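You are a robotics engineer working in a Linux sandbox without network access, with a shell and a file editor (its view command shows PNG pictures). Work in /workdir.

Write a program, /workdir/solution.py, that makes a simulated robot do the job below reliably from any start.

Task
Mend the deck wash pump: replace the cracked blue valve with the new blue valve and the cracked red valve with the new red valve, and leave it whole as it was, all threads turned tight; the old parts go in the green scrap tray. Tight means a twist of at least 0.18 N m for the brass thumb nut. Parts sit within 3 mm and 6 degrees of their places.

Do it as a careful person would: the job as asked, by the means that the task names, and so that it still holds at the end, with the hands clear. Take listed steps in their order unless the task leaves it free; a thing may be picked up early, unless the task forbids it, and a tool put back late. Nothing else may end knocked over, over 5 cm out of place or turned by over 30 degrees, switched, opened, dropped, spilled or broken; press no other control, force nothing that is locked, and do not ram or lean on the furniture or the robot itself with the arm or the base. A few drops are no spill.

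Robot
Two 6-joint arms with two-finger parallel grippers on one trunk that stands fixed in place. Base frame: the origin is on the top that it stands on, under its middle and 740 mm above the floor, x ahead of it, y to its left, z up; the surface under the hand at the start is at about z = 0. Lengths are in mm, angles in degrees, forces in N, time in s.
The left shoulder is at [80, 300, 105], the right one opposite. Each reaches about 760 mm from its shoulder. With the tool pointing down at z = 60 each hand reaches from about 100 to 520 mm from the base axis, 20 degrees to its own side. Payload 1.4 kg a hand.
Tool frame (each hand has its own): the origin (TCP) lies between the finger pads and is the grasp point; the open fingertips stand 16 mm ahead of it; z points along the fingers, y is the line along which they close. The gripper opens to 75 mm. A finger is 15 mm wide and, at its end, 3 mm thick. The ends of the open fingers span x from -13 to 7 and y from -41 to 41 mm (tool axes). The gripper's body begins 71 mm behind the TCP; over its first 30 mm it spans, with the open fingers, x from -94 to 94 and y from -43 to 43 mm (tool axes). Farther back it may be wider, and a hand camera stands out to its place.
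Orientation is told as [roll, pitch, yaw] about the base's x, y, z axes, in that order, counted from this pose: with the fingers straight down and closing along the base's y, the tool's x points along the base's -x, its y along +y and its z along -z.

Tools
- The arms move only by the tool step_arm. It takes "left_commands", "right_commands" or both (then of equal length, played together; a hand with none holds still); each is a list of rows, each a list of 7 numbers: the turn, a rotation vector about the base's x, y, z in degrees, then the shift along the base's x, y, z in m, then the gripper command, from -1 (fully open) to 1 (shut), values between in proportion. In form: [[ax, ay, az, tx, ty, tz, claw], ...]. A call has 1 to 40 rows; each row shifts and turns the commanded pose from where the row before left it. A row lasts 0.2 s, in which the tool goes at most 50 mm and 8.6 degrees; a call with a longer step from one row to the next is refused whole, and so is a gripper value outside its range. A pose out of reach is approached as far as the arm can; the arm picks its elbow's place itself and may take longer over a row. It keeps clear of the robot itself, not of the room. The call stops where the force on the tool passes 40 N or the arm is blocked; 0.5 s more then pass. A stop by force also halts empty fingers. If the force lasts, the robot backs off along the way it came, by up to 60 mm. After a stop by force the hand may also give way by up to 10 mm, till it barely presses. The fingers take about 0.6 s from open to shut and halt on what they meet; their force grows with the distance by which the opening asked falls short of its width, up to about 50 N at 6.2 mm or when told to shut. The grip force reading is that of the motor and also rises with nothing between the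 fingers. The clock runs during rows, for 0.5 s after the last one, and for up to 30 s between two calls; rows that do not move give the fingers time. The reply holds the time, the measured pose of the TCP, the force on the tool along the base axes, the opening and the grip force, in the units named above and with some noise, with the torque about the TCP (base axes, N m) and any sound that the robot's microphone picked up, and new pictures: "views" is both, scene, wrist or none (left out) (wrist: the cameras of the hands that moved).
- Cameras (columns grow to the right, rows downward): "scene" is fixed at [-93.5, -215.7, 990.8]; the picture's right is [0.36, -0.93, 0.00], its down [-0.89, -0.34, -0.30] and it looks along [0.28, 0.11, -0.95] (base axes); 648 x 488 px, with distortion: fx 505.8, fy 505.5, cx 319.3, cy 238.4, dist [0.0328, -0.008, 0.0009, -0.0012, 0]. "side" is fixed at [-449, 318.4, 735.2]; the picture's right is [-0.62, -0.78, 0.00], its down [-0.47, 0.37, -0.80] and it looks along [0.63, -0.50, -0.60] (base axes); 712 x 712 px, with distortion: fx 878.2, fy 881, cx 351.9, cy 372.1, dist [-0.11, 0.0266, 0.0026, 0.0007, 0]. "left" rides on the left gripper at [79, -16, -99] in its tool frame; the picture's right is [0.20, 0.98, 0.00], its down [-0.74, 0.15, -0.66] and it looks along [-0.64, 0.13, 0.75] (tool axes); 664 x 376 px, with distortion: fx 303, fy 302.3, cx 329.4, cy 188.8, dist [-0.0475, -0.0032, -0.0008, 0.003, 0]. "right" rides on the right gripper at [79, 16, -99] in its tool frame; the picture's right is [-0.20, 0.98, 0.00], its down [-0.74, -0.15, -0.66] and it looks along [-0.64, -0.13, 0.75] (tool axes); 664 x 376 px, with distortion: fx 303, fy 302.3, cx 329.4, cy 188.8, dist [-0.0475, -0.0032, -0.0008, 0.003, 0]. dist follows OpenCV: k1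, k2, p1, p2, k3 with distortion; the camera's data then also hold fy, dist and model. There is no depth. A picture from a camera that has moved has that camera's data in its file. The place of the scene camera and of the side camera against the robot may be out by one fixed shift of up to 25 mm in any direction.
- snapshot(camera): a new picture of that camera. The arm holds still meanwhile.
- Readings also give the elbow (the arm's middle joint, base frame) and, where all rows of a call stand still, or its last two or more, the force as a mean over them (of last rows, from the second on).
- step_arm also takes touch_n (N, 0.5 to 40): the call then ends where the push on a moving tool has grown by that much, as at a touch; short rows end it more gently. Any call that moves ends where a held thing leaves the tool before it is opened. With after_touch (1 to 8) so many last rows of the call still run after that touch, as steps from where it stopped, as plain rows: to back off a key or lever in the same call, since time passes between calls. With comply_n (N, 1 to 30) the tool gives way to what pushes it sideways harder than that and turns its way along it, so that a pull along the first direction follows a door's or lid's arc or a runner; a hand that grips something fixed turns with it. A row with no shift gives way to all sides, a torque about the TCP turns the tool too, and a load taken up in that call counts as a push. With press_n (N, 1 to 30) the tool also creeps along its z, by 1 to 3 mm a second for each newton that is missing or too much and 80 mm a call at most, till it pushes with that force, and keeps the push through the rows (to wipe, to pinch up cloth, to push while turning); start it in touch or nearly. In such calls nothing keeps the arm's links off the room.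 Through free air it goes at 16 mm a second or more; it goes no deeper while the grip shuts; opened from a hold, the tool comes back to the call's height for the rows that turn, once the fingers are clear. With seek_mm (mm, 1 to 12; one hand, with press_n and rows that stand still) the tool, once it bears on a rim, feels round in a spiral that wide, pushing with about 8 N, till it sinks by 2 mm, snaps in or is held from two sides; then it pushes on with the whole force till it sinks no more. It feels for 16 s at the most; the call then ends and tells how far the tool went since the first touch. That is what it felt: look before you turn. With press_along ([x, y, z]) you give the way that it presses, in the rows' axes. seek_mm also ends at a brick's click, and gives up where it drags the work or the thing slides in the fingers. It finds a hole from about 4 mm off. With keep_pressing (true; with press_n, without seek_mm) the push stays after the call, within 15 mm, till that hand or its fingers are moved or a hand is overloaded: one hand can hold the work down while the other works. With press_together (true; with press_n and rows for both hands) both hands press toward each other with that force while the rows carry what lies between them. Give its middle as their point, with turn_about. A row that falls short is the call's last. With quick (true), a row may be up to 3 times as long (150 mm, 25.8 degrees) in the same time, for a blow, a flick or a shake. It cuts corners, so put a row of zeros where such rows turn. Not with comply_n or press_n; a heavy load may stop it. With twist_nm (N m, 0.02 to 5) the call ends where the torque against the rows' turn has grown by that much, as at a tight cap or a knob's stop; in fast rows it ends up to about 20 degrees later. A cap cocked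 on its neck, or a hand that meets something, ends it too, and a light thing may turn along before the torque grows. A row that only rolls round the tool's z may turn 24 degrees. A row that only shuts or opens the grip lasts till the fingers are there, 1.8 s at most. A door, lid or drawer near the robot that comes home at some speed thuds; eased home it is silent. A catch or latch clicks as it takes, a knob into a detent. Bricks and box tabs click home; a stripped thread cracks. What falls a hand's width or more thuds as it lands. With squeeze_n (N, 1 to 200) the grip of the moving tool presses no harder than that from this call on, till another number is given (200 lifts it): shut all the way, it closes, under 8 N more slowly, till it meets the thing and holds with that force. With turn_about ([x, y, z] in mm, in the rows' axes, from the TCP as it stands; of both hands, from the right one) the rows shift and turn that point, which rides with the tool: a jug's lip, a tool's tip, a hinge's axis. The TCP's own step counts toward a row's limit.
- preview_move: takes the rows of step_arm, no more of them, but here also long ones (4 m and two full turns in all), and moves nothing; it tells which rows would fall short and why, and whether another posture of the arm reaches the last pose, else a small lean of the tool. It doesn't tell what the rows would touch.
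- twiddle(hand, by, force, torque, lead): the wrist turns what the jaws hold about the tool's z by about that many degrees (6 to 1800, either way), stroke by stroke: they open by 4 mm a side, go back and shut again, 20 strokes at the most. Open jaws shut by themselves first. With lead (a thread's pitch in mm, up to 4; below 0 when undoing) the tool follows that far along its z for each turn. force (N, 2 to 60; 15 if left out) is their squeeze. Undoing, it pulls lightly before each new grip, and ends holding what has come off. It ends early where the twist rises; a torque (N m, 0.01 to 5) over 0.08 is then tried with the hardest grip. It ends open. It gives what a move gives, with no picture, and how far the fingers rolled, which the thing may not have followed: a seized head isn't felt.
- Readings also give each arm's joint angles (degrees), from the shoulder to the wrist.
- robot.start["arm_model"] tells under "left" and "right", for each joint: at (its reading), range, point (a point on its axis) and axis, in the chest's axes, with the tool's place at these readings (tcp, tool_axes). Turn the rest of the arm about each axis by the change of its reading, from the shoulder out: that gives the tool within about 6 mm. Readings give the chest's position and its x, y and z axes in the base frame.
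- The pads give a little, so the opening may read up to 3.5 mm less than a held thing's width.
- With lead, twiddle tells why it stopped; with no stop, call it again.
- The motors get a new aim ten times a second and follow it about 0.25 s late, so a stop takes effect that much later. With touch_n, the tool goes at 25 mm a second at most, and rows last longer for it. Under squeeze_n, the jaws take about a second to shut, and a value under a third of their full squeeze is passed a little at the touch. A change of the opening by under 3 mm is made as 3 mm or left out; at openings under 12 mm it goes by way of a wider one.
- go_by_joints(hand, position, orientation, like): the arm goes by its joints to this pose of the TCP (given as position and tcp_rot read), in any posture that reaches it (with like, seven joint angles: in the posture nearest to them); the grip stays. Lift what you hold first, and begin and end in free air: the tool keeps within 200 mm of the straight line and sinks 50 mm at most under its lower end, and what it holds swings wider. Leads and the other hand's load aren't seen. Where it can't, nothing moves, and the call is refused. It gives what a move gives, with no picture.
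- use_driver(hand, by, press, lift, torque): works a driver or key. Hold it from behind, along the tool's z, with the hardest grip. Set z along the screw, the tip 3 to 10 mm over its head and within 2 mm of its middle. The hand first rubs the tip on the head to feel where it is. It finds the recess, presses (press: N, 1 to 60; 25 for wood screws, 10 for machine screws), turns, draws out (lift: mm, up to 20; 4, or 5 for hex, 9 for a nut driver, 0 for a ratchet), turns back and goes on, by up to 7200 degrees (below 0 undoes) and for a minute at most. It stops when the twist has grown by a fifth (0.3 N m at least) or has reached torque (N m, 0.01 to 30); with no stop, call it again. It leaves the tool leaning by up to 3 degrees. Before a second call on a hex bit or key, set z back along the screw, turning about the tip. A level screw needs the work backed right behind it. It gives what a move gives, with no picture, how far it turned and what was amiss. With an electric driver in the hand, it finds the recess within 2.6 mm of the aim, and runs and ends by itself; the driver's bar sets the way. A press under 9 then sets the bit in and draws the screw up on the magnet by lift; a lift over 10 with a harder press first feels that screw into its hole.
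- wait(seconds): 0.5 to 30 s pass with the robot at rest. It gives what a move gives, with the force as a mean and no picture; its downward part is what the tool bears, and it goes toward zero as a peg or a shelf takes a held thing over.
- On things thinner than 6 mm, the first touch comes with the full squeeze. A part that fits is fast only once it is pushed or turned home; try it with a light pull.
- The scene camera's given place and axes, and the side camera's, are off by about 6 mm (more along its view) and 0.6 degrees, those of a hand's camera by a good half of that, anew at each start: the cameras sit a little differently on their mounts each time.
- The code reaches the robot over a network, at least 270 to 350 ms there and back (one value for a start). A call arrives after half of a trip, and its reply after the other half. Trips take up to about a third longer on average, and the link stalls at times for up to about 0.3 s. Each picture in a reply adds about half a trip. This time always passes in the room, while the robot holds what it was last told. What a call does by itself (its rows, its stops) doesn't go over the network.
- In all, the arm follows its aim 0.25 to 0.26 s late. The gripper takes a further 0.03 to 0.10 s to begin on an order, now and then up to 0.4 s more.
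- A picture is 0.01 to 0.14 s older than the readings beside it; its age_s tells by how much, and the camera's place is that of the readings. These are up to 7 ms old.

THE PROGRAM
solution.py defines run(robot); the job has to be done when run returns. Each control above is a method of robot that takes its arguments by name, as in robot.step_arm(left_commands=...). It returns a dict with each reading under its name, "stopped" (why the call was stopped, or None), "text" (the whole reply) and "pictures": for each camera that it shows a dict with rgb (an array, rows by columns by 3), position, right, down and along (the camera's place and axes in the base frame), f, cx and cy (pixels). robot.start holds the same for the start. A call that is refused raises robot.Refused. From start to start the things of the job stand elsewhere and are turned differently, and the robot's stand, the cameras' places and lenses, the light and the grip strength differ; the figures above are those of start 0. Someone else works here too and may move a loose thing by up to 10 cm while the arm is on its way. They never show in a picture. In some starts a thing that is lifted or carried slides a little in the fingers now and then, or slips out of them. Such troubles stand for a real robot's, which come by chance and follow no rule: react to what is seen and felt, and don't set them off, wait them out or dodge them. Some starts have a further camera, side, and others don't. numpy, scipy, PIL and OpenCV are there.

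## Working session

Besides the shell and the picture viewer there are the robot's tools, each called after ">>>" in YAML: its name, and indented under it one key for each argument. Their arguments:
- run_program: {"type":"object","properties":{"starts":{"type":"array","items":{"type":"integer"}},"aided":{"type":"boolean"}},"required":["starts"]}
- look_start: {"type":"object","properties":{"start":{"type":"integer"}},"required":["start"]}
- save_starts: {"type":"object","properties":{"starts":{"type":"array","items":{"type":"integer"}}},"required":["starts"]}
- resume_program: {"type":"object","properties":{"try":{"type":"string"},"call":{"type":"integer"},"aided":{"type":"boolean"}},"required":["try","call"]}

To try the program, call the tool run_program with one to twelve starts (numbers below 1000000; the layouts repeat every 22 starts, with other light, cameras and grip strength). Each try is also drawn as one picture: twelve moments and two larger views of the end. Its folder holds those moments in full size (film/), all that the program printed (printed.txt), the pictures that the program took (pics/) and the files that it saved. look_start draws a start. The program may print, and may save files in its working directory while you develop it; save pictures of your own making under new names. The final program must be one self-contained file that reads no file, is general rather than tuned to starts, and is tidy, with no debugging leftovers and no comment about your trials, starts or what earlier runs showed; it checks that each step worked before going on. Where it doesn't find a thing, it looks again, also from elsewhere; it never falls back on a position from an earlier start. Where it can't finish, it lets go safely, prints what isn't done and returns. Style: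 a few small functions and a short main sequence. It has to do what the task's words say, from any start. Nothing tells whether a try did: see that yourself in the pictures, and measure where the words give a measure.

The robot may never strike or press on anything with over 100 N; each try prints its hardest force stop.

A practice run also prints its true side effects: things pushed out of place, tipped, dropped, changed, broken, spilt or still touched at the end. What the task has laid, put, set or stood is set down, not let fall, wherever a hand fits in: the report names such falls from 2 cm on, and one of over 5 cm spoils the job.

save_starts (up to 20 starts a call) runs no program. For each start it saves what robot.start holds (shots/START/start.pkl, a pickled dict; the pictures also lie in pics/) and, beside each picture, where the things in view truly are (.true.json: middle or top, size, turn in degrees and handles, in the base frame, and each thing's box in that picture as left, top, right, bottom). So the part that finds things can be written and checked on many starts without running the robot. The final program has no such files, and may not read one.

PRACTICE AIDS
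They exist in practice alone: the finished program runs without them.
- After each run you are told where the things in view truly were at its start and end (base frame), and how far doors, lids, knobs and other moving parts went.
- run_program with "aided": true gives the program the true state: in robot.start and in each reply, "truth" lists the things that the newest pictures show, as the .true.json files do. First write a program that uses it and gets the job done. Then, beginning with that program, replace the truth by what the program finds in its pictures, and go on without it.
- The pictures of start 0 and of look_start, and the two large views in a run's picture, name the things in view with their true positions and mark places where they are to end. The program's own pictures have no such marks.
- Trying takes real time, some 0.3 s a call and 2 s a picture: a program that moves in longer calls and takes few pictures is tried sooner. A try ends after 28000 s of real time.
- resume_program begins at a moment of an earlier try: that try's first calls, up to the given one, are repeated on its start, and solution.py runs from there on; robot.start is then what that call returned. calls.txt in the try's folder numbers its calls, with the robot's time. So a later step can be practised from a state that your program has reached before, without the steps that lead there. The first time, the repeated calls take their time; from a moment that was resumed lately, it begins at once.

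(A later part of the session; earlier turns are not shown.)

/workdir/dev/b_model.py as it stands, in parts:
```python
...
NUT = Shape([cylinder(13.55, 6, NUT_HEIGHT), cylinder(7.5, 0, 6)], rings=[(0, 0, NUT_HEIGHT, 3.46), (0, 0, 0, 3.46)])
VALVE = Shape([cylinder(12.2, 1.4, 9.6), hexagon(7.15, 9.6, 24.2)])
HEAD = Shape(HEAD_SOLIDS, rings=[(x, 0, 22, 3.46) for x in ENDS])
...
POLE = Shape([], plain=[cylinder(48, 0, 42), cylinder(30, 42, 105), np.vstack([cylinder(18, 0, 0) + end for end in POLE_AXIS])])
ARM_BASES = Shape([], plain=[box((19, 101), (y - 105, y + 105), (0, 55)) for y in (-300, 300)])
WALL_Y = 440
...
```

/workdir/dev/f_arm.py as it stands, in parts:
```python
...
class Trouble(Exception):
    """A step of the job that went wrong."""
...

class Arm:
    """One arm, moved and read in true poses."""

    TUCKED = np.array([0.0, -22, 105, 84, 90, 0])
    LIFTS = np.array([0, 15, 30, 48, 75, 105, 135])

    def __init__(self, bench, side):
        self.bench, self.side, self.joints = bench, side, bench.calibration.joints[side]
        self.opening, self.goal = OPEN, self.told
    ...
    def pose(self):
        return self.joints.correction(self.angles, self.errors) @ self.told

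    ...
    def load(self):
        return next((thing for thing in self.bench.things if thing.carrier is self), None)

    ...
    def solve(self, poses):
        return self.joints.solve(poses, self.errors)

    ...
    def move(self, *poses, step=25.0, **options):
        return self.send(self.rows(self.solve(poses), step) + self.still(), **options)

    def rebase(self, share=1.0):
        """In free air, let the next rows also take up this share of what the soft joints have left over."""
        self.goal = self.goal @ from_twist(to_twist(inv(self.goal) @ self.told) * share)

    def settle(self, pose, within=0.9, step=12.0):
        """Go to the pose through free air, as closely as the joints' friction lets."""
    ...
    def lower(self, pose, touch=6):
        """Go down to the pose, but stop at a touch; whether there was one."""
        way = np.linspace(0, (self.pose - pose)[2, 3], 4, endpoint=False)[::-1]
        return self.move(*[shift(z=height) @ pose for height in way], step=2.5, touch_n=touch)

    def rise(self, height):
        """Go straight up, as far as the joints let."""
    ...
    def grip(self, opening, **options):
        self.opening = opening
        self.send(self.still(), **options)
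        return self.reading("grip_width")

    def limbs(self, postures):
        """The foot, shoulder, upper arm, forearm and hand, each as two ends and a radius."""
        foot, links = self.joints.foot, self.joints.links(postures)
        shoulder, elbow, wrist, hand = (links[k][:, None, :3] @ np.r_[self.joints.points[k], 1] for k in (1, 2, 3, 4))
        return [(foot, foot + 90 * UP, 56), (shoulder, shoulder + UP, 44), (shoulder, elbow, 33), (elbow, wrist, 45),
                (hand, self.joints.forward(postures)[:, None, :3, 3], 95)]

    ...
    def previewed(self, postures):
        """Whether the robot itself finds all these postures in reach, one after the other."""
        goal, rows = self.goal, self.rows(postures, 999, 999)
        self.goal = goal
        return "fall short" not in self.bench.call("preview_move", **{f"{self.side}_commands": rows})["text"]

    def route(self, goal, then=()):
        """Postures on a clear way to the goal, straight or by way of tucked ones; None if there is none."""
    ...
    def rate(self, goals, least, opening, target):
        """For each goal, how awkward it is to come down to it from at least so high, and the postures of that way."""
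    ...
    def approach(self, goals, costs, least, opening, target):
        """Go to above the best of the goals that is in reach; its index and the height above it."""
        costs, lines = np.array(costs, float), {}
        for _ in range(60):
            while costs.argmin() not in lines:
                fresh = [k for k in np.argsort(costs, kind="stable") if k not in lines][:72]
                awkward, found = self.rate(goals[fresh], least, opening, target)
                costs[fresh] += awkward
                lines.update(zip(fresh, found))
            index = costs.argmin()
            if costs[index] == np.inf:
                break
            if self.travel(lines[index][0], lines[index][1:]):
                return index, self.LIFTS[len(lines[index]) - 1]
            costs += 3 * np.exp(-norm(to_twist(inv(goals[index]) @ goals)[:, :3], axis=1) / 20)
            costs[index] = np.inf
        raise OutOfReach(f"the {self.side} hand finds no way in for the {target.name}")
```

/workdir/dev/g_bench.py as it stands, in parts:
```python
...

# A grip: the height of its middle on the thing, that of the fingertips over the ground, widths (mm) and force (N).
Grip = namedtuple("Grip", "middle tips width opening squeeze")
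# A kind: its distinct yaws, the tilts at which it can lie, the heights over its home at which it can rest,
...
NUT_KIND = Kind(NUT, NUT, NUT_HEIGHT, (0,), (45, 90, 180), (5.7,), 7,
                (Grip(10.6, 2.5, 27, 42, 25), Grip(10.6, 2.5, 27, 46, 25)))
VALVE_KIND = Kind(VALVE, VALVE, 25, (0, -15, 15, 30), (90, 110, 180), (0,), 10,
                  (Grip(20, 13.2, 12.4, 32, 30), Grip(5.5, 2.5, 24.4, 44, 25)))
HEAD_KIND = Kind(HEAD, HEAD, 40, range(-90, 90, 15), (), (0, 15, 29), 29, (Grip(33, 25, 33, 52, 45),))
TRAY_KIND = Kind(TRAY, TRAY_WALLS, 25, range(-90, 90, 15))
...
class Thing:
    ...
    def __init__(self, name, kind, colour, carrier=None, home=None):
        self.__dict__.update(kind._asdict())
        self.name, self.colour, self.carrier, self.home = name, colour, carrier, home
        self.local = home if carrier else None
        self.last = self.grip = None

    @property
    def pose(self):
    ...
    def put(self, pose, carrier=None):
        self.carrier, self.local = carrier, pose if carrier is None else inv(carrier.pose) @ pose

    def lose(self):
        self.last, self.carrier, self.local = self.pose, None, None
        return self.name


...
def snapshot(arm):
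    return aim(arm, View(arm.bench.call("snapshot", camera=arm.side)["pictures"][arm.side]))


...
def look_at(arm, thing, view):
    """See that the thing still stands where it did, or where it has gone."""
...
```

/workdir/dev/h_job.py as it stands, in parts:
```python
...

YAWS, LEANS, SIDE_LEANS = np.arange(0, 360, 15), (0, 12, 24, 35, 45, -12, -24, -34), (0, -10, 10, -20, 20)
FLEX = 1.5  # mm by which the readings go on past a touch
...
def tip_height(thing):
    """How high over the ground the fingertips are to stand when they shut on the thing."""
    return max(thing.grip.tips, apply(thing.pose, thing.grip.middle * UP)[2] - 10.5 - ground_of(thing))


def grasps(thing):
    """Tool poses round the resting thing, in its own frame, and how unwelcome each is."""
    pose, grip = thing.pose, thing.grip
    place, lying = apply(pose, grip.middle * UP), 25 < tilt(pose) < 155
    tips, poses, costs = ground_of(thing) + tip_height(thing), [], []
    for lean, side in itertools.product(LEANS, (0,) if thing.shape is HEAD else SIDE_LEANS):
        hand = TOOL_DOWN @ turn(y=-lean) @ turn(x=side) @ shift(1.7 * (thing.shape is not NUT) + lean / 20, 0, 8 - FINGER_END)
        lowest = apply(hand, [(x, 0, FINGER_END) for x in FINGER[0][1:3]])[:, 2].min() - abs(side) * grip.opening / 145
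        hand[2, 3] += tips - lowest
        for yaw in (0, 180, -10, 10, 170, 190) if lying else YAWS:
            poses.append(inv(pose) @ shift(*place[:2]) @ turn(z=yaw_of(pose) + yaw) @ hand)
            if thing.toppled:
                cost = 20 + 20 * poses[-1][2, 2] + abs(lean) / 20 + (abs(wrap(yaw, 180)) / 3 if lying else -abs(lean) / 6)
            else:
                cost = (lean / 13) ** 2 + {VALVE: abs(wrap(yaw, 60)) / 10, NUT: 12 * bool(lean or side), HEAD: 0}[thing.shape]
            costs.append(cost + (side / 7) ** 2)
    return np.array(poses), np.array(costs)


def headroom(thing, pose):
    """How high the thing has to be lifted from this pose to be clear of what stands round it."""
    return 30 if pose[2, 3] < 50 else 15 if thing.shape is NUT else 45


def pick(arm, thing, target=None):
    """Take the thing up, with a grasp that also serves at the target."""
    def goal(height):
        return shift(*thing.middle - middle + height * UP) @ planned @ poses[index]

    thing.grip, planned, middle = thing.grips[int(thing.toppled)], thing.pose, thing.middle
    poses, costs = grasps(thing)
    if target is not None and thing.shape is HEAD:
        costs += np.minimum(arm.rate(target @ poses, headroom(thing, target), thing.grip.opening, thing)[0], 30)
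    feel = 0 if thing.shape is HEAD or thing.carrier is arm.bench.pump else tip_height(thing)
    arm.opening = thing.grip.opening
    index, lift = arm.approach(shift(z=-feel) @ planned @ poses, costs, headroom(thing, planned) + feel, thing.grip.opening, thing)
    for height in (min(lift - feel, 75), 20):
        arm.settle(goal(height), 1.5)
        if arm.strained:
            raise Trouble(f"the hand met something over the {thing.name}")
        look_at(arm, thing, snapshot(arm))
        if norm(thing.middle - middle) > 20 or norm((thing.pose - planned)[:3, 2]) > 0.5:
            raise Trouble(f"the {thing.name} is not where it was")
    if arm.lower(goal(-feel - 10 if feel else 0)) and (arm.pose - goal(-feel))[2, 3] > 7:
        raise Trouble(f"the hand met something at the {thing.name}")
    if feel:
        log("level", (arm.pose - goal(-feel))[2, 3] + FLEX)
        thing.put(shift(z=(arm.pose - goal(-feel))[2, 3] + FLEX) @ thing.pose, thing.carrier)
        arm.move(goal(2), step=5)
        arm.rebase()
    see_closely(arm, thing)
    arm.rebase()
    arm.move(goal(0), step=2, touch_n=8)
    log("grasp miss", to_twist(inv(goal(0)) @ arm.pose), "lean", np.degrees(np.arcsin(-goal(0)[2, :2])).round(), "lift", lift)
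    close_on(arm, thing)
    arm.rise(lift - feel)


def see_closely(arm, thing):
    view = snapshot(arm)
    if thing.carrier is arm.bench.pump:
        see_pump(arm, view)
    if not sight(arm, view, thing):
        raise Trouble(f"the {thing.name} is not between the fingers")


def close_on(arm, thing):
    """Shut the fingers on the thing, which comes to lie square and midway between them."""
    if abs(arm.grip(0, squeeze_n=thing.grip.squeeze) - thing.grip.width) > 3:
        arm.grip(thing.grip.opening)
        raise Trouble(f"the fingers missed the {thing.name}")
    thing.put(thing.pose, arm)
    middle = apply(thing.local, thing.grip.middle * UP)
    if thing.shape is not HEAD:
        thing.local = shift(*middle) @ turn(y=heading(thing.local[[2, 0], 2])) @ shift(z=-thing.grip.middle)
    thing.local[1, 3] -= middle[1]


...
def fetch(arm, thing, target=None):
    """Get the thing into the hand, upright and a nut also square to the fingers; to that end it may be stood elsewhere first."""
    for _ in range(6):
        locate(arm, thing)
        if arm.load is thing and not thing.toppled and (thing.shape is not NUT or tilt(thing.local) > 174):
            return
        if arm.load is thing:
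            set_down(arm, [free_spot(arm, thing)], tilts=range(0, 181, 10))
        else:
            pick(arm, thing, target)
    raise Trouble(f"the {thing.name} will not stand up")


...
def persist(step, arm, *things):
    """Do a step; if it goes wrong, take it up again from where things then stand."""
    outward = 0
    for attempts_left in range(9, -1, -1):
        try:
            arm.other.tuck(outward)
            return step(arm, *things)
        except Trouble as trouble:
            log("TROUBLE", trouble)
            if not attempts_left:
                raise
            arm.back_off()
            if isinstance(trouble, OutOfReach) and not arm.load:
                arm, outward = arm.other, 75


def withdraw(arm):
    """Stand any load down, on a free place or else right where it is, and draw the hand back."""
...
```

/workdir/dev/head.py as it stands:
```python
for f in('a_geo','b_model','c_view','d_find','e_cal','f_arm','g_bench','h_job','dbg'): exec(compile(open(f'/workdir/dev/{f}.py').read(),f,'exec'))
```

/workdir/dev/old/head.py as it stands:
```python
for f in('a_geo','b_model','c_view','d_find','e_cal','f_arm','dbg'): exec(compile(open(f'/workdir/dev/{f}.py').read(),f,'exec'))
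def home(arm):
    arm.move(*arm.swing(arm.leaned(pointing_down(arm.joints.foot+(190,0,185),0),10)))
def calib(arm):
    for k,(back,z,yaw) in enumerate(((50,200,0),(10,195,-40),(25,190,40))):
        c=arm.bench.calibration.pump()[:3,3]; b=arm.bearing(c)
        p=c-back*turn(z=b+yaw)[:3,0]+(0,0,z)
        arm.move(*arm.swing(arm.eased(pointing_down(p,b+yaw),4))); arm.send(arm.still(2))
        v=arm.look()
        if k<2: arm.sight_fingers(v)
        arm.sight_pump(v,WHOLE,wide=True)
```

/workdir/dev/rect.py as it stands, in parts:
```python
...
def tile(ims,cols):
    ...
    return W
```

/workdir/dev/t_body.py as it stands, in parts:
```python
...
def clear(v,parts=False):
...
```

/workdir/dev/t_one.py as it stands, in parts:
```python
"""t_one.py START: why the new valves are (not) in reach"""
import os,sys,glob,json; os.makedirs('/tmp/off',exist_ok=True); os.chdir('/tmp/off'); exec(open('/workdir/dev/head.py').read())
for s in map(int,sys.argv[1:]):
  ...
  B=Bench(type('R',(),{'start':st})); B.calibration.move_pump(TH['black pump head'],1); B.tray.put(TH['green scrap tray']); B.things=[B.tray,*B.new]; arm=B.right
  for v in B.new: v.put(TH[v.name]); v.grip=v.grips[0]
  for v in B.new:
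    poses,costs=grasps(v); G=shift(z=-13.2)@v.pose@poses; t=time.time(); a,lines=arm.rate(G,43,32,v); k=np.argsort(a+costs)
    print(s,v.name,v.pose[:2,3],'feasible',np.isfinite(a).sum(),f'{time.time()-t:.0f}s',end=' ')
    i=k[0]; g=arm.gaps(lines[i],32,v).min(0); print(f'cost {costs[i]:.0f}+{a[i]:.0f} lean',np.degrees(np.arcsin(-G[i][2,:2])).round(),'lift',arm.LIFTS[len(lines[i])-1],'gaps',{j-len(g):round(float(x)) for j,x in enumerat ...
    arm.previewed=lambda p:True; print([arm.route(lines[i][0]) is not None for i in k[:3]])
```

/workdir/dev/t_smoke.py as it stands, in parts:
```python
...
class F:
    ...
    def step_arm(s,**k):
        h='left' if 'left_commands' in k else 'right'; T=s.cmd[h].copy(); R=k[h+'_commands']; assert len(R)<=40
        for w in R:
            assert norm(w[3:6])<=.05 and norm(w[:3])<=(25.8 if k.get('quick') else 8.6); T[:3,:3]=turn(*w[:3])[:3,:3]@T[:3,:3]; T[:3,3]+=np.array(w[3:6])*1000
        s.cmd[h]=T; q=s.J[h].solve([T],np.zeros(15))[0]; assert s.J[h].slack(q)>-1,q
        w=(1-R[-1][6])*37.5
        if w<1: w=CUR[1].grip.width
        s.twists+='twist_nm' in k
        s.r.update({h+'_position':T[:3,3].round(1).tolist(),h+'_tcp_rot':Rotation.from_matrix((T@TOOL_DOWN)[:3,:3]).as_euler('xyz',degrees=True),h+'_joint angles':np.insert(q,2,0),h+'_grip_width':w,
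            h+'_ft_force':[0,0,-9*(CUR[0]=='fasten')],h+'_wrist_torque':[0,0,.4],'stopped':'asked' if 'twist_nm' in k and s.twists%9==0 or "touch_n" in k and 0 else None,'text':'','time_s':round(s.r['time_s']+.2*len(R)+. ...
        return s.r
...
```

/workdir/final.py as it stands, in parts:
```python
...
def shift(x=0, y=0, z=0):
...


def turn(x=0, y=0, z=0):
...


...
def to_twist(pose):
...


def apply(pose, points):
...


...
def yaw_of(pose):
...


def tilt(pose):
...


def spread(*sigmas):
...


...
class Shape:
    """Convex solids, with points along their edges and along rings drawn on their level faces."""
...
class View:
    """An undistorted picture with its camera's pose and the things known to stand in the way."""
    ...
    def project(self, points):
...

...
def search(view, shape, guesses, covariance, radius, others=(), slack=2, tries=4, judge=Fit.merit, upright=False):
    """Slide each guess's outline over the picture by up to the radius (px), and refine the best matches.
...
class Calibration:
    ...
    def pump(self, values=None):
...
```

```bash
cd /workdir; cat > /tmp/a.py <<'E'
import pickle,re,numpy as np; from collections import Counter
np.set_printoptions(precision=0,suppress=True,linewidth=200)
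out=pickle.load(open('runs/021_start11/prev.dat','rb'))
for s in(11,15):
  for side in('right','left'):
    o=[x for x in out if x[0]==s and x[1]==side]; ok=[x for x in o if 'short' not in x[7]]
    print(s,side,len(ok),'of',len(o),dict(Counter((re.search(r'\(row \d+: ([^;]*)',x[7])[1][-18:]) for x in o if 'short' in x[7])))
    for x in sorted(ok,key=lambda x:abs(x[2][2])/2-min(x[5][1:-15].min(),12))[:6]: g=x[5]; print('   ',x[2],x[4],'phys',g[1:-15].min().round(),{j-len(g):round(float(a)) for j,a in enumerate(g) if a<3 and j>len(g)-16})
    b=np.array([x[5][-5] for x in o]); k=np.array(['short' not in x[7] for x in o]); print('    box gap->ok',[(t,int(k[(b>=t)&(b<t+3)].sum()),int(((b>=t)&(b<t+3)).sum())) for t in range(-15,9,3)])
E
python /tmp/a.py
```

```text
11 right 19 of 220 {"t the robot's body": 201}
    [  2. -19.  -5.] [ 42. -12. 145.  59.  75.  39.] phys 14.0 {-5: -12}
    [345. -22.   4.] [ 39.  -8. 144.  61.  75.  50.] phys 9.0 {-5: -9}
    [  7. -18.  -7.] [ 42. -12. 145.  58.  74.  35.] phys 9.0 {-5: -12}
    [359. -19.   3.] [ 46.  -7. 141.  62.  78.  45.] phys 7.0 {-5: -8}
    [157.  28. -11.] [  60.  -16.  142.   69.   64. -103.] phys 8.0 {-5: -8}
    [144.  38. -18.] [  48.   -7.  141.   73.   56. -110.] phys 9.0 {-5: -8}
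    box gap->ok [(-15, 0, 29), (-12, 4, 30), (-9, 5, 33), (-6, 3, 21), (-3, 2, 13), (0, 2, 12), (3, 3, 8), (6, 0, 1)]
11 left 35 of 220 {'meet the other arm': 146, "t the robot's body": 39}
    [359. -19.   2.] [75. 56. 51. 76. 71. 74.] phys 7.0 {-5: -8}
    [345. -17.   5.] [75. 62. 38. 84. 72. 61.] phys 7.0 {-5: -8}
    [150. -21. -10.] [  97.   29.   99.   34.  106. -117.] phys 9.0 {-6: -10, -5: 1}
    [342.  43.  16.] [ 95.  26. 103.  20. 125.  60.] phys 14.0 {-6: 1, -5: 1}
    [183.  43.  -6.] [  76.   49.   62.   72.   47. -100.] phys 5.0 {-5: -2}
    [164. -15. -21.] [  96.   26.  104.   27.  100. -105.] phys 12.0 {-6: -2, -5: 1}
    box gap->ok [(-15, 0, 16), (-12, 0, 41), (-9, 4, 41), (-6, 5, 39), (-3, 6, 26), (0, 16, 42), (3, 2, 6), (6, 2, 2)]
15 right 41 of 220 {"t the robot's body": 179}
    [338. -35.  -3.] [ -3.   4. 143.  66.  77.  16.] phys 11.0 {-14: -1, -13: -3, -12: -14, -5: -1}
    [350. -23.  -2.] [  8.  -8. 145.  65.  81.  17.] phys 10.0 {-14: -2, -13: -11, -12: -17, -5: 2}
    [327. -37.   7.] [ -3.   8. 141.  67.  79.  24.] phys 14.0 {-14: -1, -5: -1}
    [316. -36.   8.] [-10.   4. 144.  67.  78.  28.] phys 25.0 {-14: 0, -13: -3, -5: -3}
    [ 15. -18.  11.] [ 37.  -7. 142.  66.  93.  21.] phys 16.0 {-14: 2, -13: -8, -12: -20, -5: 1}
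    [332. -33.   8.] [  3.   5. 141.  67.  81.  26.] phys 11.0 {-14: -1, -5: 0}
    box gap->ok [(-15, 0, 14), (-12, 0, 17), (-9, 1, 21), (-6, 5, 61), (-3, 18, 57), (0, 10, 20), (3, 7, 11), (6, 0, 0)]
15 left 62 of 220 {'meet the other arm': 98, "t the robot's body": 60}
    [220.  44.   8.] [ 74.  66.  29.  71.  47. -63.] phys 12.0 {-11: -1, -10: -12, -9: -12, -5: -2}
    [338.  13.  12.] [82. 62. 33. 68. 95. 57.] phys 43.0 {-11: -22, -10: -19, -9: -8, -5: -8}
    [261.  39.  12.] [ 78.  45.  71.  31.  66. -18.] phys 12.0 {-11: -11, -10: -19, -9: -16, -5: -3}
    [343.   6.  13.] [80. 67. 24. 75. 90. 62.] phys 38.0 {-11: -16, -10: -21, -9: -12, -5: -4}
    [352.  -2.  14.] [77. 72. 16. 80. 83. 70.] phys 32.0 {-11: -3, -10: -13, -9: -10, -5: 3}
    [334.  15.  14.] [81. 56. 45. 59. 93. 53.] phys 42.0 {-11: -15, -10: -10, -9: 1, -5: -9}
    box gap->ok [(-15, 0, 22), (-12, 0, 21), (-9, 7, 30), (-6, 19, 36), (-3, 18, 31), (0, 7, 18), (3, 11, 12), (6, 0, 0)]
```

```bash
cd /workdir; grep -h "step" runs/020_*/out.txt runs/018_*/out.txt | grep -v TOUCH | sed -E 's/.* w[0-9.]+ ?//' | sed -E 's/[-0-9.]+/N/g' | cut -c1-200 | sort | uniq -c | sort -rn | head -12; cat > /tmp/e.py <<'E'
import sys; sys.path.insert(0,'/workdir/dev'); from sub import sub
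sub('dev/b_model.py',('box((19, 101), (y - 105, y + 105), (0, 55))','box((29, 91), (y - 95, y + 95), (0, 45))'))
sub('dev/f_arm.py',('[(foot, foot + 90 * UP, 56), (shoulder, shoulder + UP, 44), (shoulder, elbow, 33)','[(foot, foot + 90 * UP, 52), (shoulder, shoulder + UP, 36), (shoulder, elbow, 20)'),
('''            costs += 3 * np.exp(-norm(to_twist(inv(goals[index]) @ goals)[:, :3], axis=1) / 20)
''','''            costs += 3 * likeness(goals[index], goals)
'''),
('''class Arm:''','''def likeness(pose, poses):
    """How alike (0 to 1) the poses are turned."""
    return np.exp(-norm(to_twist(inv(pose) @ poses)[:, :3], axis=1) / 20)


class Arm:'''),('for _ in range(60):','for _ in range(80):'))
sub('dev/g_bench.py',('''# A grip: the height of its middle on the thing, that of the fingertips over the ground, widths (mm) and force (N).
Grip = namedtuple("Grip", "middle tips width opening squeeze")''','''# A grip: the height of its middle on the thing, those of the fingertips and of the face under them over the ground,
# widths (mm) and force (N).
Grip = namedtuple("Grip", "middle tips ledge width opening squeeze")'''),
('(Grip(10.6, 2.5, 27, 42, 25), Grip(10.6, 2.5, 27, 46, 25))','(Grip(10.6, 2.5, 0, 27, 42, 25), Grip(10.6, 2.5, 0, 27, 46, 25))'),
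('(Grip(20, 13.2, 12.4, 32, 30), Grip(5.5, 2.5, 24.4, 44, 25))','(Grip(20, 13.2, 9.6, 12.4, 21, 30), Grip(5.5, 2.5, 0, 24.4, 44, 25))'),
('Grip(33, 25, 33, 52, 45)','Grip(33, 25, 22, 33, 52, 45)'),
('''        self.last = self.grip = None
''','''        self.last = self.grip = None
        self.tried = []
'''))
s=open('/workdir/dev/h_job.py').read()
a=s.index('def pick('); b=s.index('def see_closely')
sub('dev/h_job.py',(s[a:b],'''def pick(arm, thing, target=None):
    """Take the thing up, with a grasp that also serves at the target; a small thing's level is felt first."""
    def goal(height):
        return shift(*thing.middle - middle + height * UP) @ goals[index]

    thing.grip, planned, middle = thing.grips[int(thing.toppled)], thing.pose, thing.middle
    goals, costs = grasps(thing)
    costs += sum(3 * likeness(tried, goals) for tried in thing.tried)
    if target is not None and thing.shape is HEAD:
        costs += np.minimum(arm.rate(target @ inv(planned) @ goals, headroom(thing, target), thing.grip.opening, thing)[0], 30)
    feel = 0 if thing.shape is HEAD or thing.carrier is arm.bench.pump else tip_height(thing) - thing.grip.ledge
    arm.opening = thing.grip.opening
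    index, lift = arm.approach(shift(z=-feel) @ goals, costs, headroom(thing, planned), thing.grip.opening, thing)
    for height in (min(lift - feel, 75), 20):
        arm.settle(goal(height), 1.2)
        if arm.strained:
            raise Trouble(f"the hand met something over the {thing.name}")
        look_at(arm, thing, snapshot(arm))
        if norm(thing.middle - middle) > 20 or norm((thing.pose - planned)[:3, 2]) > 0.5:
            raise Trouble(f"the {thing.name} is not where it was")
    if not arm.previewed(arm.solve([goal(10), goal(-feel)])):
        raise Trouble(f"the {thing.name} is too near the robot for this grasp")
    thing.tried.append(goal(0))
    arm.settle(goal(18), 0.8)
    touched = arm.lower(goal(-feel - 7 if feel else 0))
    level = (arm.pose - goal(-feel))[2, 3] + FLEX
    log("level", touched, level, to_twist(inv(goal(0)) @ arm.pose))
    if touched and level > 9 or feel and not touched:
        raise Trouble(f"the fingers do not feel the {thing.lose()} where it seems to be")
    if feel:
        thing.put(shift(z=level) @ thing.pose, thing.carrier)
        arm.move(goal(1), step=5)
    see_closely(arm, thing)
    arm.rebase()
    arm.move(goal(0), step=2, touch_n=8)
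    log("grasp miss", to_twist(inv(goal(0)) @ arm.pose), "lean", np.degrees(np.arcsin(-goal(0)[2, :2])).round(), "lift", lift)
    close_on(arm, thing)
    arm.rise(lift - feel)


'''),
('(0, -10, 10, -20, 20)','(0, -8, 8)'),
('Tool poses round the resting thing, in its own frame, and','Tool poses round the resting thing, and'),
('''            poses.append(inv(pose) @ shift(*place[:2]) @ turn(z=yaw_of(pose) + yaw) @ hand)
            if thing.toppled:
                cost = 20 + 20 * poses[-1][2, 2] +''','''            poses.append(shift(*place[:2]) @ turn(z=yaw_of(pose) + yaw) @ hand)
            if thing.toppled:
                cost = 20 + 20 * pose[:3, 2] @ poses[-1][:3, 2] +'''),
('(side / 7) ** 2','(side / 5) ** 2'),
('''        raise Trouble(f"the fingers missed the {thing.name}")
    thing.put(thing.pose, arm)
''','''        raise Trouble(f"the fingers missed the {thing.lose()}")
    thing.put(thing.pose, arm)
    thing.tried.clear()
'''),
('''upright and a nut also square to the fingers; to that end it may be stood elsewhere first."""''','''upright and about square to the fingers; to that end it may be stood elsewhere first."""'''),
('(thing.shape is not NUT or tilt(thing.local) > 174)','tilt(thing.local) > {NUT: 174, VALVE: 150, HEAD: 120}[thing.shape]'),
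('''            if isinstance(trouble, OutOfReach) and not arm.load:
''','''            if isinstance(trouble, OutOfReach):
                withdraw(arm)
'''))
sub('dev/t_one.py',('G=shift(z=-13.2)@v.pose@poses','G=shift(z=-3.6)@poses'),('43,32','30,21'),(',32,v',',21,v'),('  for v in B.new:\n','  if s==0: B.new[1].put(shift(-24,-72))\n  for v in B.new:\n'),("; print([arm.route(lines[i][0]) is not None for i in k[:3]])","; print(sum([arm.route(lines[i][0]) is not None for i in k[:3]]))"))
sub('dev/t_smoke.py',('or "touch_n" in k and 0 else','or "touch_n" in k else'))
E
python /tmp/e.py; python dev/t_one.py $(seq 0 21) | sed 's/new //; s/ valve//' | awk '{ if ($0 ~ /feasible ([0-9]|[0-9][0-9]|1[0-4][0-9]) /) print }'
```

```text
   1459 
      8 the left forearm leant on something, up to N N | stops so far: N | stopped in row N (left hand): the arm was blocked (forearm on something outside); the commanded pose is now the measured one
      7 the left forearm leant on something, up to N N | stops so far: N
      3 stops so far: N
      2 the right forearm leant on something, up to N N
      2 the left forearm leant on something, up to N N | hardest press of base, trunk or arm so far: N N | stops so far: N | stopped in row N (left hand): the arm was blocked (forearm on something outside); t
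      2 the left forearm leant on something, up to N N | hardest press of base, trunk or arm so far: N N | stops so far: N
      2 stopped in row N (right hand): the torque grew by the amount asked; the commanded pose is now the measured one
      2 stopped in row N (left hand): the torque grew by the amount asked; the commanded pose is now the measured one
      2 heard: thud | stopped in row N (right hand): the held thing left the tool; the commanded pose is now the measured one
      1 the left forearm leant on something, up to N N | stops so far: N | stopped in row N (left hand): the arm was blocked; the commanded pose is now the measured one
      1 the left forearm leant on something, up to N N | hardest press of base, trunk or arm so far: N N | stops so far: N | stopped in row N (left hand): the arm was blocked; the commanded pose is now the me
0 red [-24. -72.] feasible 75 3s cost 5+7 lean [-24.  -0.] lift 105 gaps {-3: 6} route 3
1 blue [  55. -108.] feasible 145 3s cost 1+3 lean [-12.  -0.] lift 135 gaps {} route 3
3 blue [  30. -169.] feasible 132 3s cost 0+6 lean [-0. -0.] lift 105 gaps {-5: 4} route 3
5 blue [ 51. -96.] feasible 145 4s cost 3+5 lean [-0.  8.] lift 135 gaps {} route 3
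8 blue [ 61. -87.] feasible 121 4s cost 2+5 lean [-12.  -0.] lift 135 gaps {} route 3
8 red [  99. -190.] feasible 3 3s cost 7+18 lean [-24.   7.] lift 48 gaps {-27: 3, -23: 4, -5: 3} route 3
9 red [ 118. -123.] feasible 149 4s cost 2+5 lean [-12.  -0.] lift 135 gaps {} route 3
11 blue [ 49. -79.] feasible 51 4s cost 5+5 lean [-12.   8.] lift 135 gaps {} route 3
11 red [  87. -175.] feasible 53 4s cost 0+11 lean [-0. -0.] lift 105 gaps {-5: 0} route 3
12 red [  75. -167.] feasible 115 3s cost 0+7 lean [-0. -0.] lift 105 gaps {-5: 5} route 3
13 blue [  49. -168.] feasible 105 3s cost 1+6 lean [-12.  -0.] lift 105 gaps {-5: 6} route 3
13 red [ 40. -70.] feasible 39 4s cost 5+7 lean [-24.  -0.] lift 135 gaps {-3: 6} route 3
14 red [ 108. -183.] feasible 81 4s cost 2+8 lean [-0. -0.] lift 105 gaps {-5: 4} route 3
15 blue [ 117. -250.] feasible 9 3s cost 6+18 lean [-12.   8.] lift 30 gaps {-14: 1, -13: 2, -12: 7, -5: 9} route 3
18 blue [-18. -84.] feasible 110 4s cost 3+5 lean [-12.   8.] lift 135 gaps {} route 3
19 red [  46. -176.] feasible 43 3s cost 3+7 lean [-12.  -8.] lift 75 gaps {-5: 4} route 3
21 blue [  13. -188.] feasible 36 3s cost 0+8 lean [-0. -0.] lift 105 gaps {-5: 3} route 3
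21 red [ 120. -224.] feasible 32 3s cost 3+8 lean [-12.   8.] lift 75 gaps {} route 3
```

```bash
cd /workdir; grep -l "right forearm leant" runs/0{18,20}_*/out.txt; grep -h "right forearm leant" runs/0{18,20}_*/out.txt | cut -c1-200; cat > dev/t_prev6.py <<'E'
import os,sys,re; os.makedirs('/tmp/off',exist_ok=True); os.chdir('/tmp/off'); exec(open('/workdir/dev/head.py').read())
T,Q,bad,W,R,F=pickle.load(open('/tmp/F.dat','rb')); foot=np.array([60,-300,0.])
other=(F['fing-pole0']<12)|(F['fore-pole']<80)|(F['w5-pole']<85)|(F['cam-foot']<70)|(F['cam-pole2']<6)|(F['body-pole2']<6)|(F['wrist-foot']<90)|(F['fing-pole2']<20)
k=(~other|~bad)&(F['fing-box45']<50); T,bad,W=list(T[k]),list(bad[k]),list(W[k])
for s,side,X,G,q,g,n,tx in pickle.load(open('/workdir/runs/021_start11/prev.dat','rb')):
    m=re.search(r'\(row (\d+): ([^;]*)',tx)
    if not m or 'body' in m[2] and (side=='left' and min(g[-3:])>8 or side=='right' and min(g[-14:-12])>8 and min(g[-3:])>5) and int(m[1])>=n-1: T.append(G); bad.append(bool(m)); W.append(20)
T,bad,W=np.array(T),np.array(bad),np.array(W); T[:,:3,3]-=foot; print(len(T),bad.sum())
from scipy.optimize import minimize
def dist(v,kind):
    t=np.linspace(0,1,9)[:,None]; a,b=v[0:3],v[3:6]; c=a+(b-a)*t; r=v[6]*t[:,0]
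    P=np.stack([np.stack([np.broadcast_to(c[:,0],(len(W),9)),s*(c[:,1]+W[:,None]/2*v[12]/10),np.broadcast_to(c[:,2],(len(W),9))],-1) for s in(-1,1)],1).reshape(len(W),-1,3)
    P=P@T[:,:3,:3].transpose(0,2,1)+T[:,None,:3,3]; d=np.abs(P-(v[11],0,0))-np.abs(v[7:10])
    if kind=='caps': d=np.stack([P[...,0]-v[11],np.maximum(np.abs(P[...,1])-v[8],0),P[...,2]-v[9]],-1); D=norm(d,axis=-1)
    else: D=norm(np.maximum(d,0),axis=-1)+np.minimum(d.max(-1),0)
    return (D-np.tile(r,2)).min(1)-v[10]
def loss(v,kind): x=dist(v,kind)*np.where(bad,1,-1)/1.5; return np.log(1+np.exp(np.minimum(x,4))).sum()+np.maximum(x-4,0).sum()*.1
for kind,v0 in (('box',[0,2,12,-25,10,-50,15,30,95,45,15,0,10]),('box',[0,2,0,-25,10,-60,5,15,80,25,35,0,10]),('caps',[0,2,12,-25,10,-50,15,0,80,20,50,0,10])):
    r=minimize(loss,np.array(v0,float),args=(kind,),method='Powell',options=dict(maxfev=3000)); d=dist(r.x,kind); print(kind,r.x.round(0),round(r.fun),'errors',(bad&(d>0)).sum(),(~bad&(d<0)).sum(),'least ok',np.sort(d[~bad])[:4].round())
E
python dev/t_prev6.py
```

```text
runs/020_start17/out.txt
  #87 step r 8  t161.7 p[303.8, -233.9, 66.8] F[-1.5, -0.5, 0.8] Mz 0.02 w12.6 the right forearm leant on something, up to 9 N
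  #88 step r 2  t162.9 p[301.9, -234.4, 62.5] F[-0.4, 0.1, 2.2] Mz 0.01 w12.6 the right forearm leant on something, up to 5 N
  #90 step r 17 {'touch_n': 6} t168.1 p[301.4, -235.1, 26.8] F[-0.2, 0.5, -0.5] Mz -0.01 w12.6 the right forearm leant on something, up to 9 N | stopped in row 17 (right hand): TOUCH
1311 593
box [  3.   0.   6. -78. -20. -86.  44.  19.  89.  43.  27.   2.  11.] 261 errors 60 41 least ok [-8. -8. -8. -5.]
box [  2.   3.   2. -65. -10. -69.  33.  18.  84.  44.  32.  -1.  10.] 259 errors 54 48 least ok [-5. -4. -4. -3.]
caps [  1.  -2.   3. -73.  -2. -68.  22.   0.  77.  35.  48.   5.  11.] 304 errors 62 46 least ok [-3. -3. -3. -3.]
```

```bash
cd /workdir; python - <<'E'
import json,glob,numpy as np
for s in range(22):
    TH={}
    for f in glob.glob(f'shots/{s}/pics/*.true.json'):
        for t in json.load(open(f))['things']:
            if 'centre' in t: TH[t['name']]=t
    L,P,T=TH['pump leaflet'],TH['black pump head'],TH['green scrap tray']; a=np.radians(L['yaw']); u=np.array([np.cos(a),np.sin(a)]); v=np.array([-u[1],u[0]]); c=np.array(L['centre'][:2])
    print(s,'pump',P['centre'][:2],P['yaw'],'tray',T['centre'][:2],'leaf',L['yaw'],(c-v*96-u*210).round(),(c-v*96+u*210).round(),'pump to front',round((c-P['centre'][:2])@v-96))
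E
grep -n "#8[0-9] \|#9[0-3] " runs/020_start17/out.txt | cut -c1-130 | head -16
```

```text
0 pump [201.0, -50.0] -107.0 tray [241.0, -246.0] leaf -75.0 [320.  93.] [ 429. -313.] pump to front 152
1 pump [166.0, -21.0] -89.0 tray [203.0, -257.0] leaf -94.0 [416. 207.] [ 387. -212.] pump to front 233
2 pump [168.0, -9.0] -108.0 tray [181.0, -183.0] leaf -78.0 [264.  89.] [ 352. -321.] pump to front 115
3 pump [148.0, -24.0] -103.0 tray [233.0, -264.0] leaf -86.0 [365.  48.] [ 394. -371.] pump to front 221
4 pump [170.0, -39.0] -84.0 tray [296.0, -231.0] leaf -99.0 [439. 133.] [ 373. -281.] pump to front 239
5 pump [161.0, 17.0] -108.0 tray [227.0, -192.0] leaf -87.0 [339. 263.] [ 361. -157.] pump to front 191
6 pump [168.0, -17.0] -96.0 tray [166.0, -237.0] leaf -81.0 [277. 134.] [ 343. -280.] pump to front 132
7 pump [162.0, -32.0] -96.0 tray [217.0, -227.0] leaf -87.0 [338. 161.] [ 360. -259.] pump to front 186
8 pump [189.0, -38.0] -67.0 tray [250.0, -219.0] leaf -88.0 [349. 242.] [ 363. -178.] pump to front 169
9 pump [165.0, -13.0] -93.0 tray [217.0, -203.0] leaf -95.0 [378. 271.] [ 341. -148.] pump to front 187
10 pump [178.0, 15.0] -123.0 tray [254.0, -235.0] leaf -100.0 [396.  80.] [ 323. -333.] pump to front 203
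11 pump [158.0, -47.0] -103.0 tray [221.0, -246.0] leaf -98.0 [437. 228.] [ 379. -188.] pump to front 238
12 pump [157.0, -37.0] -85.0 tray [177.0, -218.0] leaf -84.0 [260. 247.] [ 303. -171.] pump to front 132
13 pump [165.0, -41.0] -110.0 tray [217.0, -242.0] leaf -97.0 [379. 180.] [ 328. -237.] pump to front 186
14 pump [149.0, -14.0] -74.0 tray [243.0, -200.0] leaf -93.0 [354. 115.] [ 332. -305.] pump to front 198
15 pump [155.0, -18.0] -88.0 tray [221.0, -180.0] leaf -107.0 [464. 217.] [ 341. -185.] pump to front 226
16 pump [175.0, -3.0] -71.0 tray [206.0, -212.0] leaf -87.0 [375.  95.] [ 397. -325.] pump to front 205
17 pump [142.0, -38.0] -107.0 tray [204.0, -217.0] leaf -111.0 [433. 277.] [ 282. -115.] pump to front 158
18 pump [142.0, -10.0] -70.0 tray [215.0, -205.0] leaf -81.0 [314. 181.] [ 380. -233.] pump to front 200
19 pump [154.0, -47.0] -73.0 tray [181.0, -258.0] leaf -93.0 [323. 215.] [ 301. -205.] pump to front 155
20 pump [145.0, -28.0] -106.0 tray [195.0, -213.0] leaf -83.0 [301. 204.] [ 352. -213.] pump to front 183
21 pump [152.0, -24.0] -98.0 tray [209.0, -256.0] leaf -100.0 [398. 258.] [ 325. -155.] pump to front 193
86:  #81 step r 3 {'touch_n': 8} t144.8 p[-88.9, -84.5, 32.2] F[-0.4, 0.2, 0.4] Mz 0.0 w31.6 
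87:  #82 step r 1 {'squeeze_n': 30} t146.8 p[-86.6, -84.0, 34.1] F[-0.4, 1.2, 3.2] Mz 0.02 w12.6 
88:  #83 step r 16  t150.8 p[-86.7, -83.2, 134.6] F[0.3, -0.4, -0.3] Mz 0.0 w12.6 
90:  #86 step r 31  t159.2 p[296.2, -234.9, 139.6] F[-1.2, -0.1, -0.3] Mz 0.01 w12.6 
91:  #87 step r 8  t161.7 p[303.8, -233.9, 66.8] F[-1.5, -0.5, 0.8] Mz 0.02 w12.6 the right forearm leant on something, up to 9 N
92:  #88 step r 2  t162.9 p[301.9, -234.4, 62.5] F[-0.4, 0.1, 2.2] Mz 0.01 w12.6 the right forearm leant on something, up to 5 N
94:  #90 step r 17 {'touch_n': 6} t168.1 p[301.4, -235.1, 26.8] F[-0.2, 0.5, -0.5] Mz -0.01 w12.6 the right forearm leant on somet
96:  #91 step r 1  t169.4 p[301.4, -235.1, 26.7] F[0.6, 1.3, 0.5] Mz 0.02 w29.6 
97:  #92 step r 4  t171.0 p[300.6, -235.8, 47.5] F[1.0, -0.5, -0.6] Mz 0.02 w29.6 
```

```bash
cd /workdir; cat > dev/t_leaf.py <<'E'
import os,sys,glob,json; os.makedirs('/tmp/off',exist_ok=True); os.chdir('/tmp/off'); exec(open('/workdir/dev/head.py').read())
SHEET=Shape([[(x+d,y,z) for x,z in ((0,0),(191,265)) for y in (-210,210) for d in (0,2)]])
def find_leaflet(view,pump):
    guesses=[shift(*pump[:2,3])@turn(z=yaw)@shift(180) for yaw in range(-30,31,3)]
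    return search(view,SHEET,guesses,spread(.3,.3,3,30,30,3),70,[(WHOLE_PUMP,pump)],slack=2,tries=4)
out=[]
for s in range(int(sys.argv[1]),int(sys.argv[2])):
    st=pickle.load(open(f'/workdir/shots/{s}/start.pkl','rb')); TH={}
    for f in glob.glob(f'/workdir/shots/{s}/pics/*.true.json'):
        for t in json.load(open(f))['things']:
            if 'centre' in t: TH[t['name']]=shift(*t['centre'][:2])@turn(z=t['yaw'])
    L=TH['pump leaflet']@turn(z=90)@shift(-96); line=f'{s:2d}'
    for c in ('scene','side'):
        if c in st['pictures']:
            v=View(st['pictures'][c]); f=find_leaflet(v,TH['black pump head']); e=to_twist(inv(L)@f.pose)[[2,3,4]]; line+=f' | {c[:2]} {f.share:.2f} {f.amount:3.0f} {e.round()}'
    print(line)
E
python dev/t_leaf.py 0 22
```

```text
 0 | sc 0.17  35 [-26.  28.  79.] | si 0.23  47 [  1.  18. 101.]
 1 | sc 0.23  71 [ -0. -55.   1.] | si 0.26  92 [  1. -64. -20.]
 2 | sc 0.08  18 [-26.  56. 125.] | si 0.05  18 [-15.  54. 128.]
 3 | sc 0.38  49 [ -3. -11. 132.] | si 0.28  87 [ -0. -46. 126.]
 4 | sc 0.29  83 [  3. -37.   8.] | si 0.23  78 [ -1. -31.  -1.]
 5 | sc 0.31  94 [  1. -39.  -4.] | si 0.14  51 [  3. -24. -10.]
 6 | sc 0.15  29 [-11.  22.  45.] | si 0.25  91 [ 14.  39. 148.]
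 7 | sc 0.58  70 [-1. 25. 20.] | si 0.09  29 [ -1. -22.  13.]
 8 | sc 0.14  17 [ 14.  12. -32.] | si 0.14  42 [ -3.  10. -57.]
 9 | sc 0.11  35 [ 15. -35. -49.] | si 0.18  68 [ 13. -30. -67.]
10 | sc 0.07  16 [-29. -41.  81.] | si 0.11  30 [-16.  -7. 123.]
11 | sc 0.14  19 [  -7.  -31. -120.] | si 0.24  99 [  8. -62. -58.]
12 | sc 0.09  20 [ 16.  23. -46.] | si 0.11  28 [  1.  28. -90.]
13 | sc 0.41  58 [ 2. -5.  8.] | si 0.08  22 [ 13. -19. -54.]
14 | sc 0.16  30 [ -7. -13.  33.] | si 0.07  23 [-13. -14.  99.]
15 | sc 0.31 104 [  -1.  -42. -137.] | si 0.33 114 [ -0. -57. -88.]
16 | sc 0.14  15 [-18. -24.  97.] | si 0.11  36 [ -2. -36. 169.]
17 | sc 0.12  24 [  20.    8. -173.] | si 0.09  30 [  35.   -4. -129.]
18 | sc 0.18  31 [-13. -10.  22.] | si 0.10  24 [ -6. -24.  19.]
19 | sc 0.09  29 [ 19.   1. -42.] | si 0.12  42 [  2.  -2. -62.]
20 | sc 0.63  81 [ 0.  3. -1.] | si 0.30 105 [ -1. -30.   8.]
21 | sc 0.19  69 [  -4.  -43. -123.] | si 0.18  43 [ 12. -22. -95.]
```

```bash
cd /workdir; cat > /tmp/v.py <<'E'
import os,glob,json; os.chdir('/tmp/off'); exec(open('/workdir/dev/head.py').read())
out=[]
for s,c in ((17,'side'),(2,'side'),(17,'scene'),(2,'scene')):
    st=pickle.load(open(f'/workdir/shots/{s}/start.pkl','rb')); v=View(st['pictures'][c]); TH={}
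    for f in glob.glob(f'/workdir/shots/{s}/pics/*.true.json'):
        for t in json.load(open(f))['things']:
            if 'centre' in t: TH[t['name']]=shift(*t['centre'][:2])@turn(z=t['yaw'])
    L=TH['pump leaflet']@turn(z=90)@shift(-96); im=(255*(v.rgb/255.)**.8).astype(np.uint8)
    P=v.project(apply(L,[(0,-210,0),(0,210,0),(191,210,265),(191,-210,265)])); cv2.polylines(im,[P.round().astype(np.int32)],True,(255,0,0))
    k=420/im.shape[0]; im=cv2.resize(im,None,fx=k,fy=k,interpolation=cv2.INTER_AREA); out.append(cv2.copyMakeBorder(im,0,0,0,max(0,600-im.shape[1]),0)[:420,:600])
cv2.imwrite('/workdir/view/m.png',np.vstack([np.hstack(out[:2]),np.hstack(out[2:])])[...,::-1])
E
python /tmp/v.py
```

```text
(no output)
```

View /workdir/view/m.png

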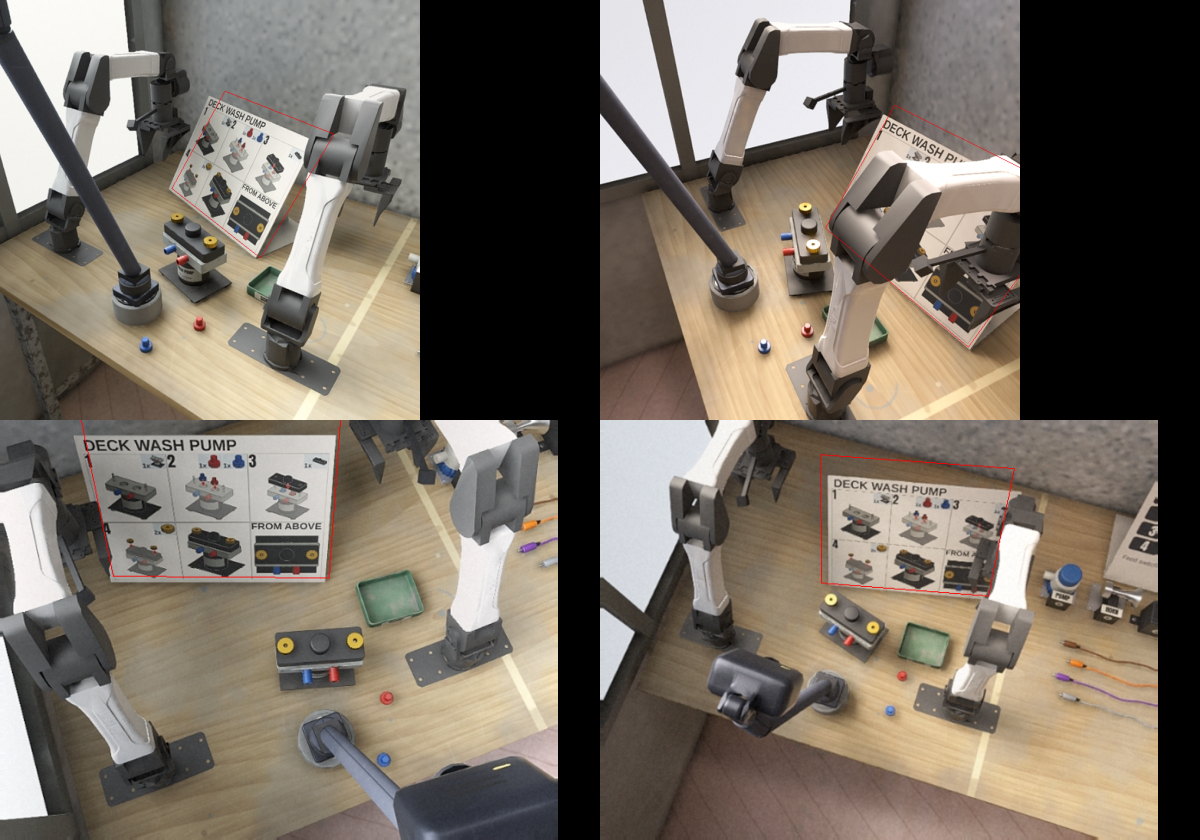

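```bash
cd /workdir; cat > /tmp/v.py <<'E'
import os,glob,json; os.chdir('/tmp/off'); exec(open('/workdir/dev/head.py').read())
V=[]
for s,c in ((17,'side'),(17,'scene'),(2,'scene'),(11,'side'),(20,'scene'),(20,'side'),(1,'side'),(4,'side'),(5,'scene'),(15,'side')):
    st=pickle.load(open(f'/workdir/shots/{s}/start.pkl','rb')); v=View(st['pictures'][c]); TH={}
    for f in glob.glob(f'/workdir/shots/{s}/pics/*.true.json'):
        for t in json.load(open(f))['things']:
            if 'centre' in t: TH[t['name']]=shift(*t['centre'][:2])@turn(z=t['yaw'])
    V.append((v,TH['pump leaflet']@turn(z=90)@shift(-96)))
for top in (110,120,130,140,150,160):
  line=f'{top}'
  for h in (255,265):
    S=Shape([[(x+d,y,z) for x,z in ((0,0),(top,h)) for y in (-210,210) for d in (0,2)]])
    line+=f' | {h} '+' '.join(f'{search(v,S,[L],spread(.5,.5,1,8,8,8),8).share:.2f}' for v,L in V)
  print(line)
E
python /tmp/v.py
```

```text
110 | 255 0.34 0.49 0.25 0.34 0.45 0.33 0.39 0.24 0.37 0.32 | 265 0.38 0.43 0.32 0.24 0.38 0.23 0.32 0.18 0.41 0.46
120 | 255 0.33 0.44 0.45 0.15 0.46 0.23 0.34 0.24 0.35 0.35 | 265 0.41 0.42 0.42 0.35 0.49 0.28 0.35 0.20 0.24 0.46
130 | 255 0.58 0.41 0.44 0.23 0.61 0.25 0.38 0.26 0.25 0.58 | 265 0.57 0.40 0.41 0.39 0.67 0.37 0.43 0.34 0.52 0.53
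140 | 255 0.61 0.39 0.41 0.40 0.88 0.47 0.54 0.49 0.55 0.60 | 265 0.69 0.51 0.58 0.48 0.86 0.51 0.58 0.51 0.65 0.72
150 | 255 0.67 0.59 0.59 0.49 0.91 0.40 0.58 0.52 0.64 0.67 | 265 0.68 0.64 0.59 0.50 0.92 0.48 0.54 0.51 0.63 0.69
160 | 255 0.65 0.65 0.60 0.44 0.83 0.44 0.49 0.50 0.67 0.70 | 265 0.55 0.40 0.45 0.37 0.89 0.38 0.19 0.41 0.43 0.59
```

```bash
cd /workdir; sed -i 's/(191,265)/(149,261)/; s/range(-30,31,3)/range(-30,31,2)/; s/tries=4/tries=10/' dev/t_leaf.py; time python dev/t_leaf.py 0 30
```

```text
 0 | sc 0.17  35 [-14.   5.  40.] | si 0.54 111 [  1.   1. 136.]
 1 | sc 0.16  46 [  5. -23. -13.] | si 0.47 160 [  1. -19. -15.]
 2 | sc 0.09  21 [-28.  56. 126.] | si 0.08  30 [ 12.  43. 153.]
 3 | sc 0.51  65 [ -1. -11. 134.] | si 0.15  50 [ -8. -39. 152.]
 4 | sc 0.23  67 [  1. -32.  10.] | si 0.29  99 [ -4. -37. -28.]
 5 | sc 0.66 191 [ 0. 13. -3.] | si 0.49 173 [-0.  6.  6.]
 6 | sc 0.17  30 [-14.  53.  22.] | si 0.09  33 [13. 41. 68.]
 7 | sc 0.79  96 [-1. 24. 16.] | si 0.66 211 [ 0.  7. 12.]
 8 | sc 0.25  29 [  7.  17. -17.] | si 0.23  91 [  4. -12. -31.]
 9 | sc 0.16  47 [ 13.  10. -35.] | si 0.39 137 [ -0.   5. -75.]
10 | sc 0.12  31 [-21. -36.  43.] | si 0.12  35 [-11. -13.  78.]
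11 | sc 0.25  32 [  -4.  -26. -133.] | si 0.16  68 [   7.  -49. -106.]
12 | sc 0.15  39 [ -16.   50. -105.] | si 0.11  30 [-13.  32. -91.]
13 | sc 0.89 124 [-0.  1. 11.] | si 0.42 129 [ -0.   3. -38.]
14 | sc 0.17  41 [-11. -36.  27.] | si 0.13  42 [  8. -26.  90.]
15 | sc 0.13  42 [  -7.  -19. -126.] | si 0.24  82 [   1.  -61. -104.]
16 | sc 0.47  51 [ -0. -16. 165.] | si 0.18  57 [ -4. -29. 156.]
17 | sc 0.12  29 [   7.    6. -146.] | si 0.25  85 [  24.   -7. -132.]
18 | sc 0.17  37 [-10. -24.   2.] | si 0.12  27 [-11.   1.  29.]
19 | sc 0.15  43 [ 11.  -6. -23.] | si 0.37 121 [  0.  -8. -69.]
20 | sc 0.90 115 [-0.  9. -1.] | si 0.48 163 [ 0.  2. -3.]
21 | sc 0.49 167 [  -1.    1. -132.] | si 0.18  69 [ -1. -26. -82.]
22 | sc 0.13  30 [-21.  12.  41.] | si 0.13  46 [-16. -26.  -2.]
23 | sc 0.44  63 [  2. -30.  -9.] | si 0.26  87 [  0. -46. -32.]
24 | sc 0.16  35 [ -9.  45. 144.] | si 0.45  36 [-7. 46. 79.]
25 | sc 0.08  19 [-31. -26. 128.] | si 0.12  20 [-16. -26. 166.]
26 | sc 0.34  71 [  3. -40.  -3.] | si 0.42 104 [ -1. -28.   3.]
27 | sc 0.83 123 [-0. -3.  1.] | si 0.38 116 [ -0. -14.   0.]
28 | sc 0.21  25 [-11.  45.  18.] | si 0.11  36 [-10.  21.  63.]
29 | sc 0.21  47 [ -3. -15. -22.] | si 0.24  73 [-2.  2.  2.]
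real	0m54.124s
user	0m51.993s
sys	0m0.313s
```

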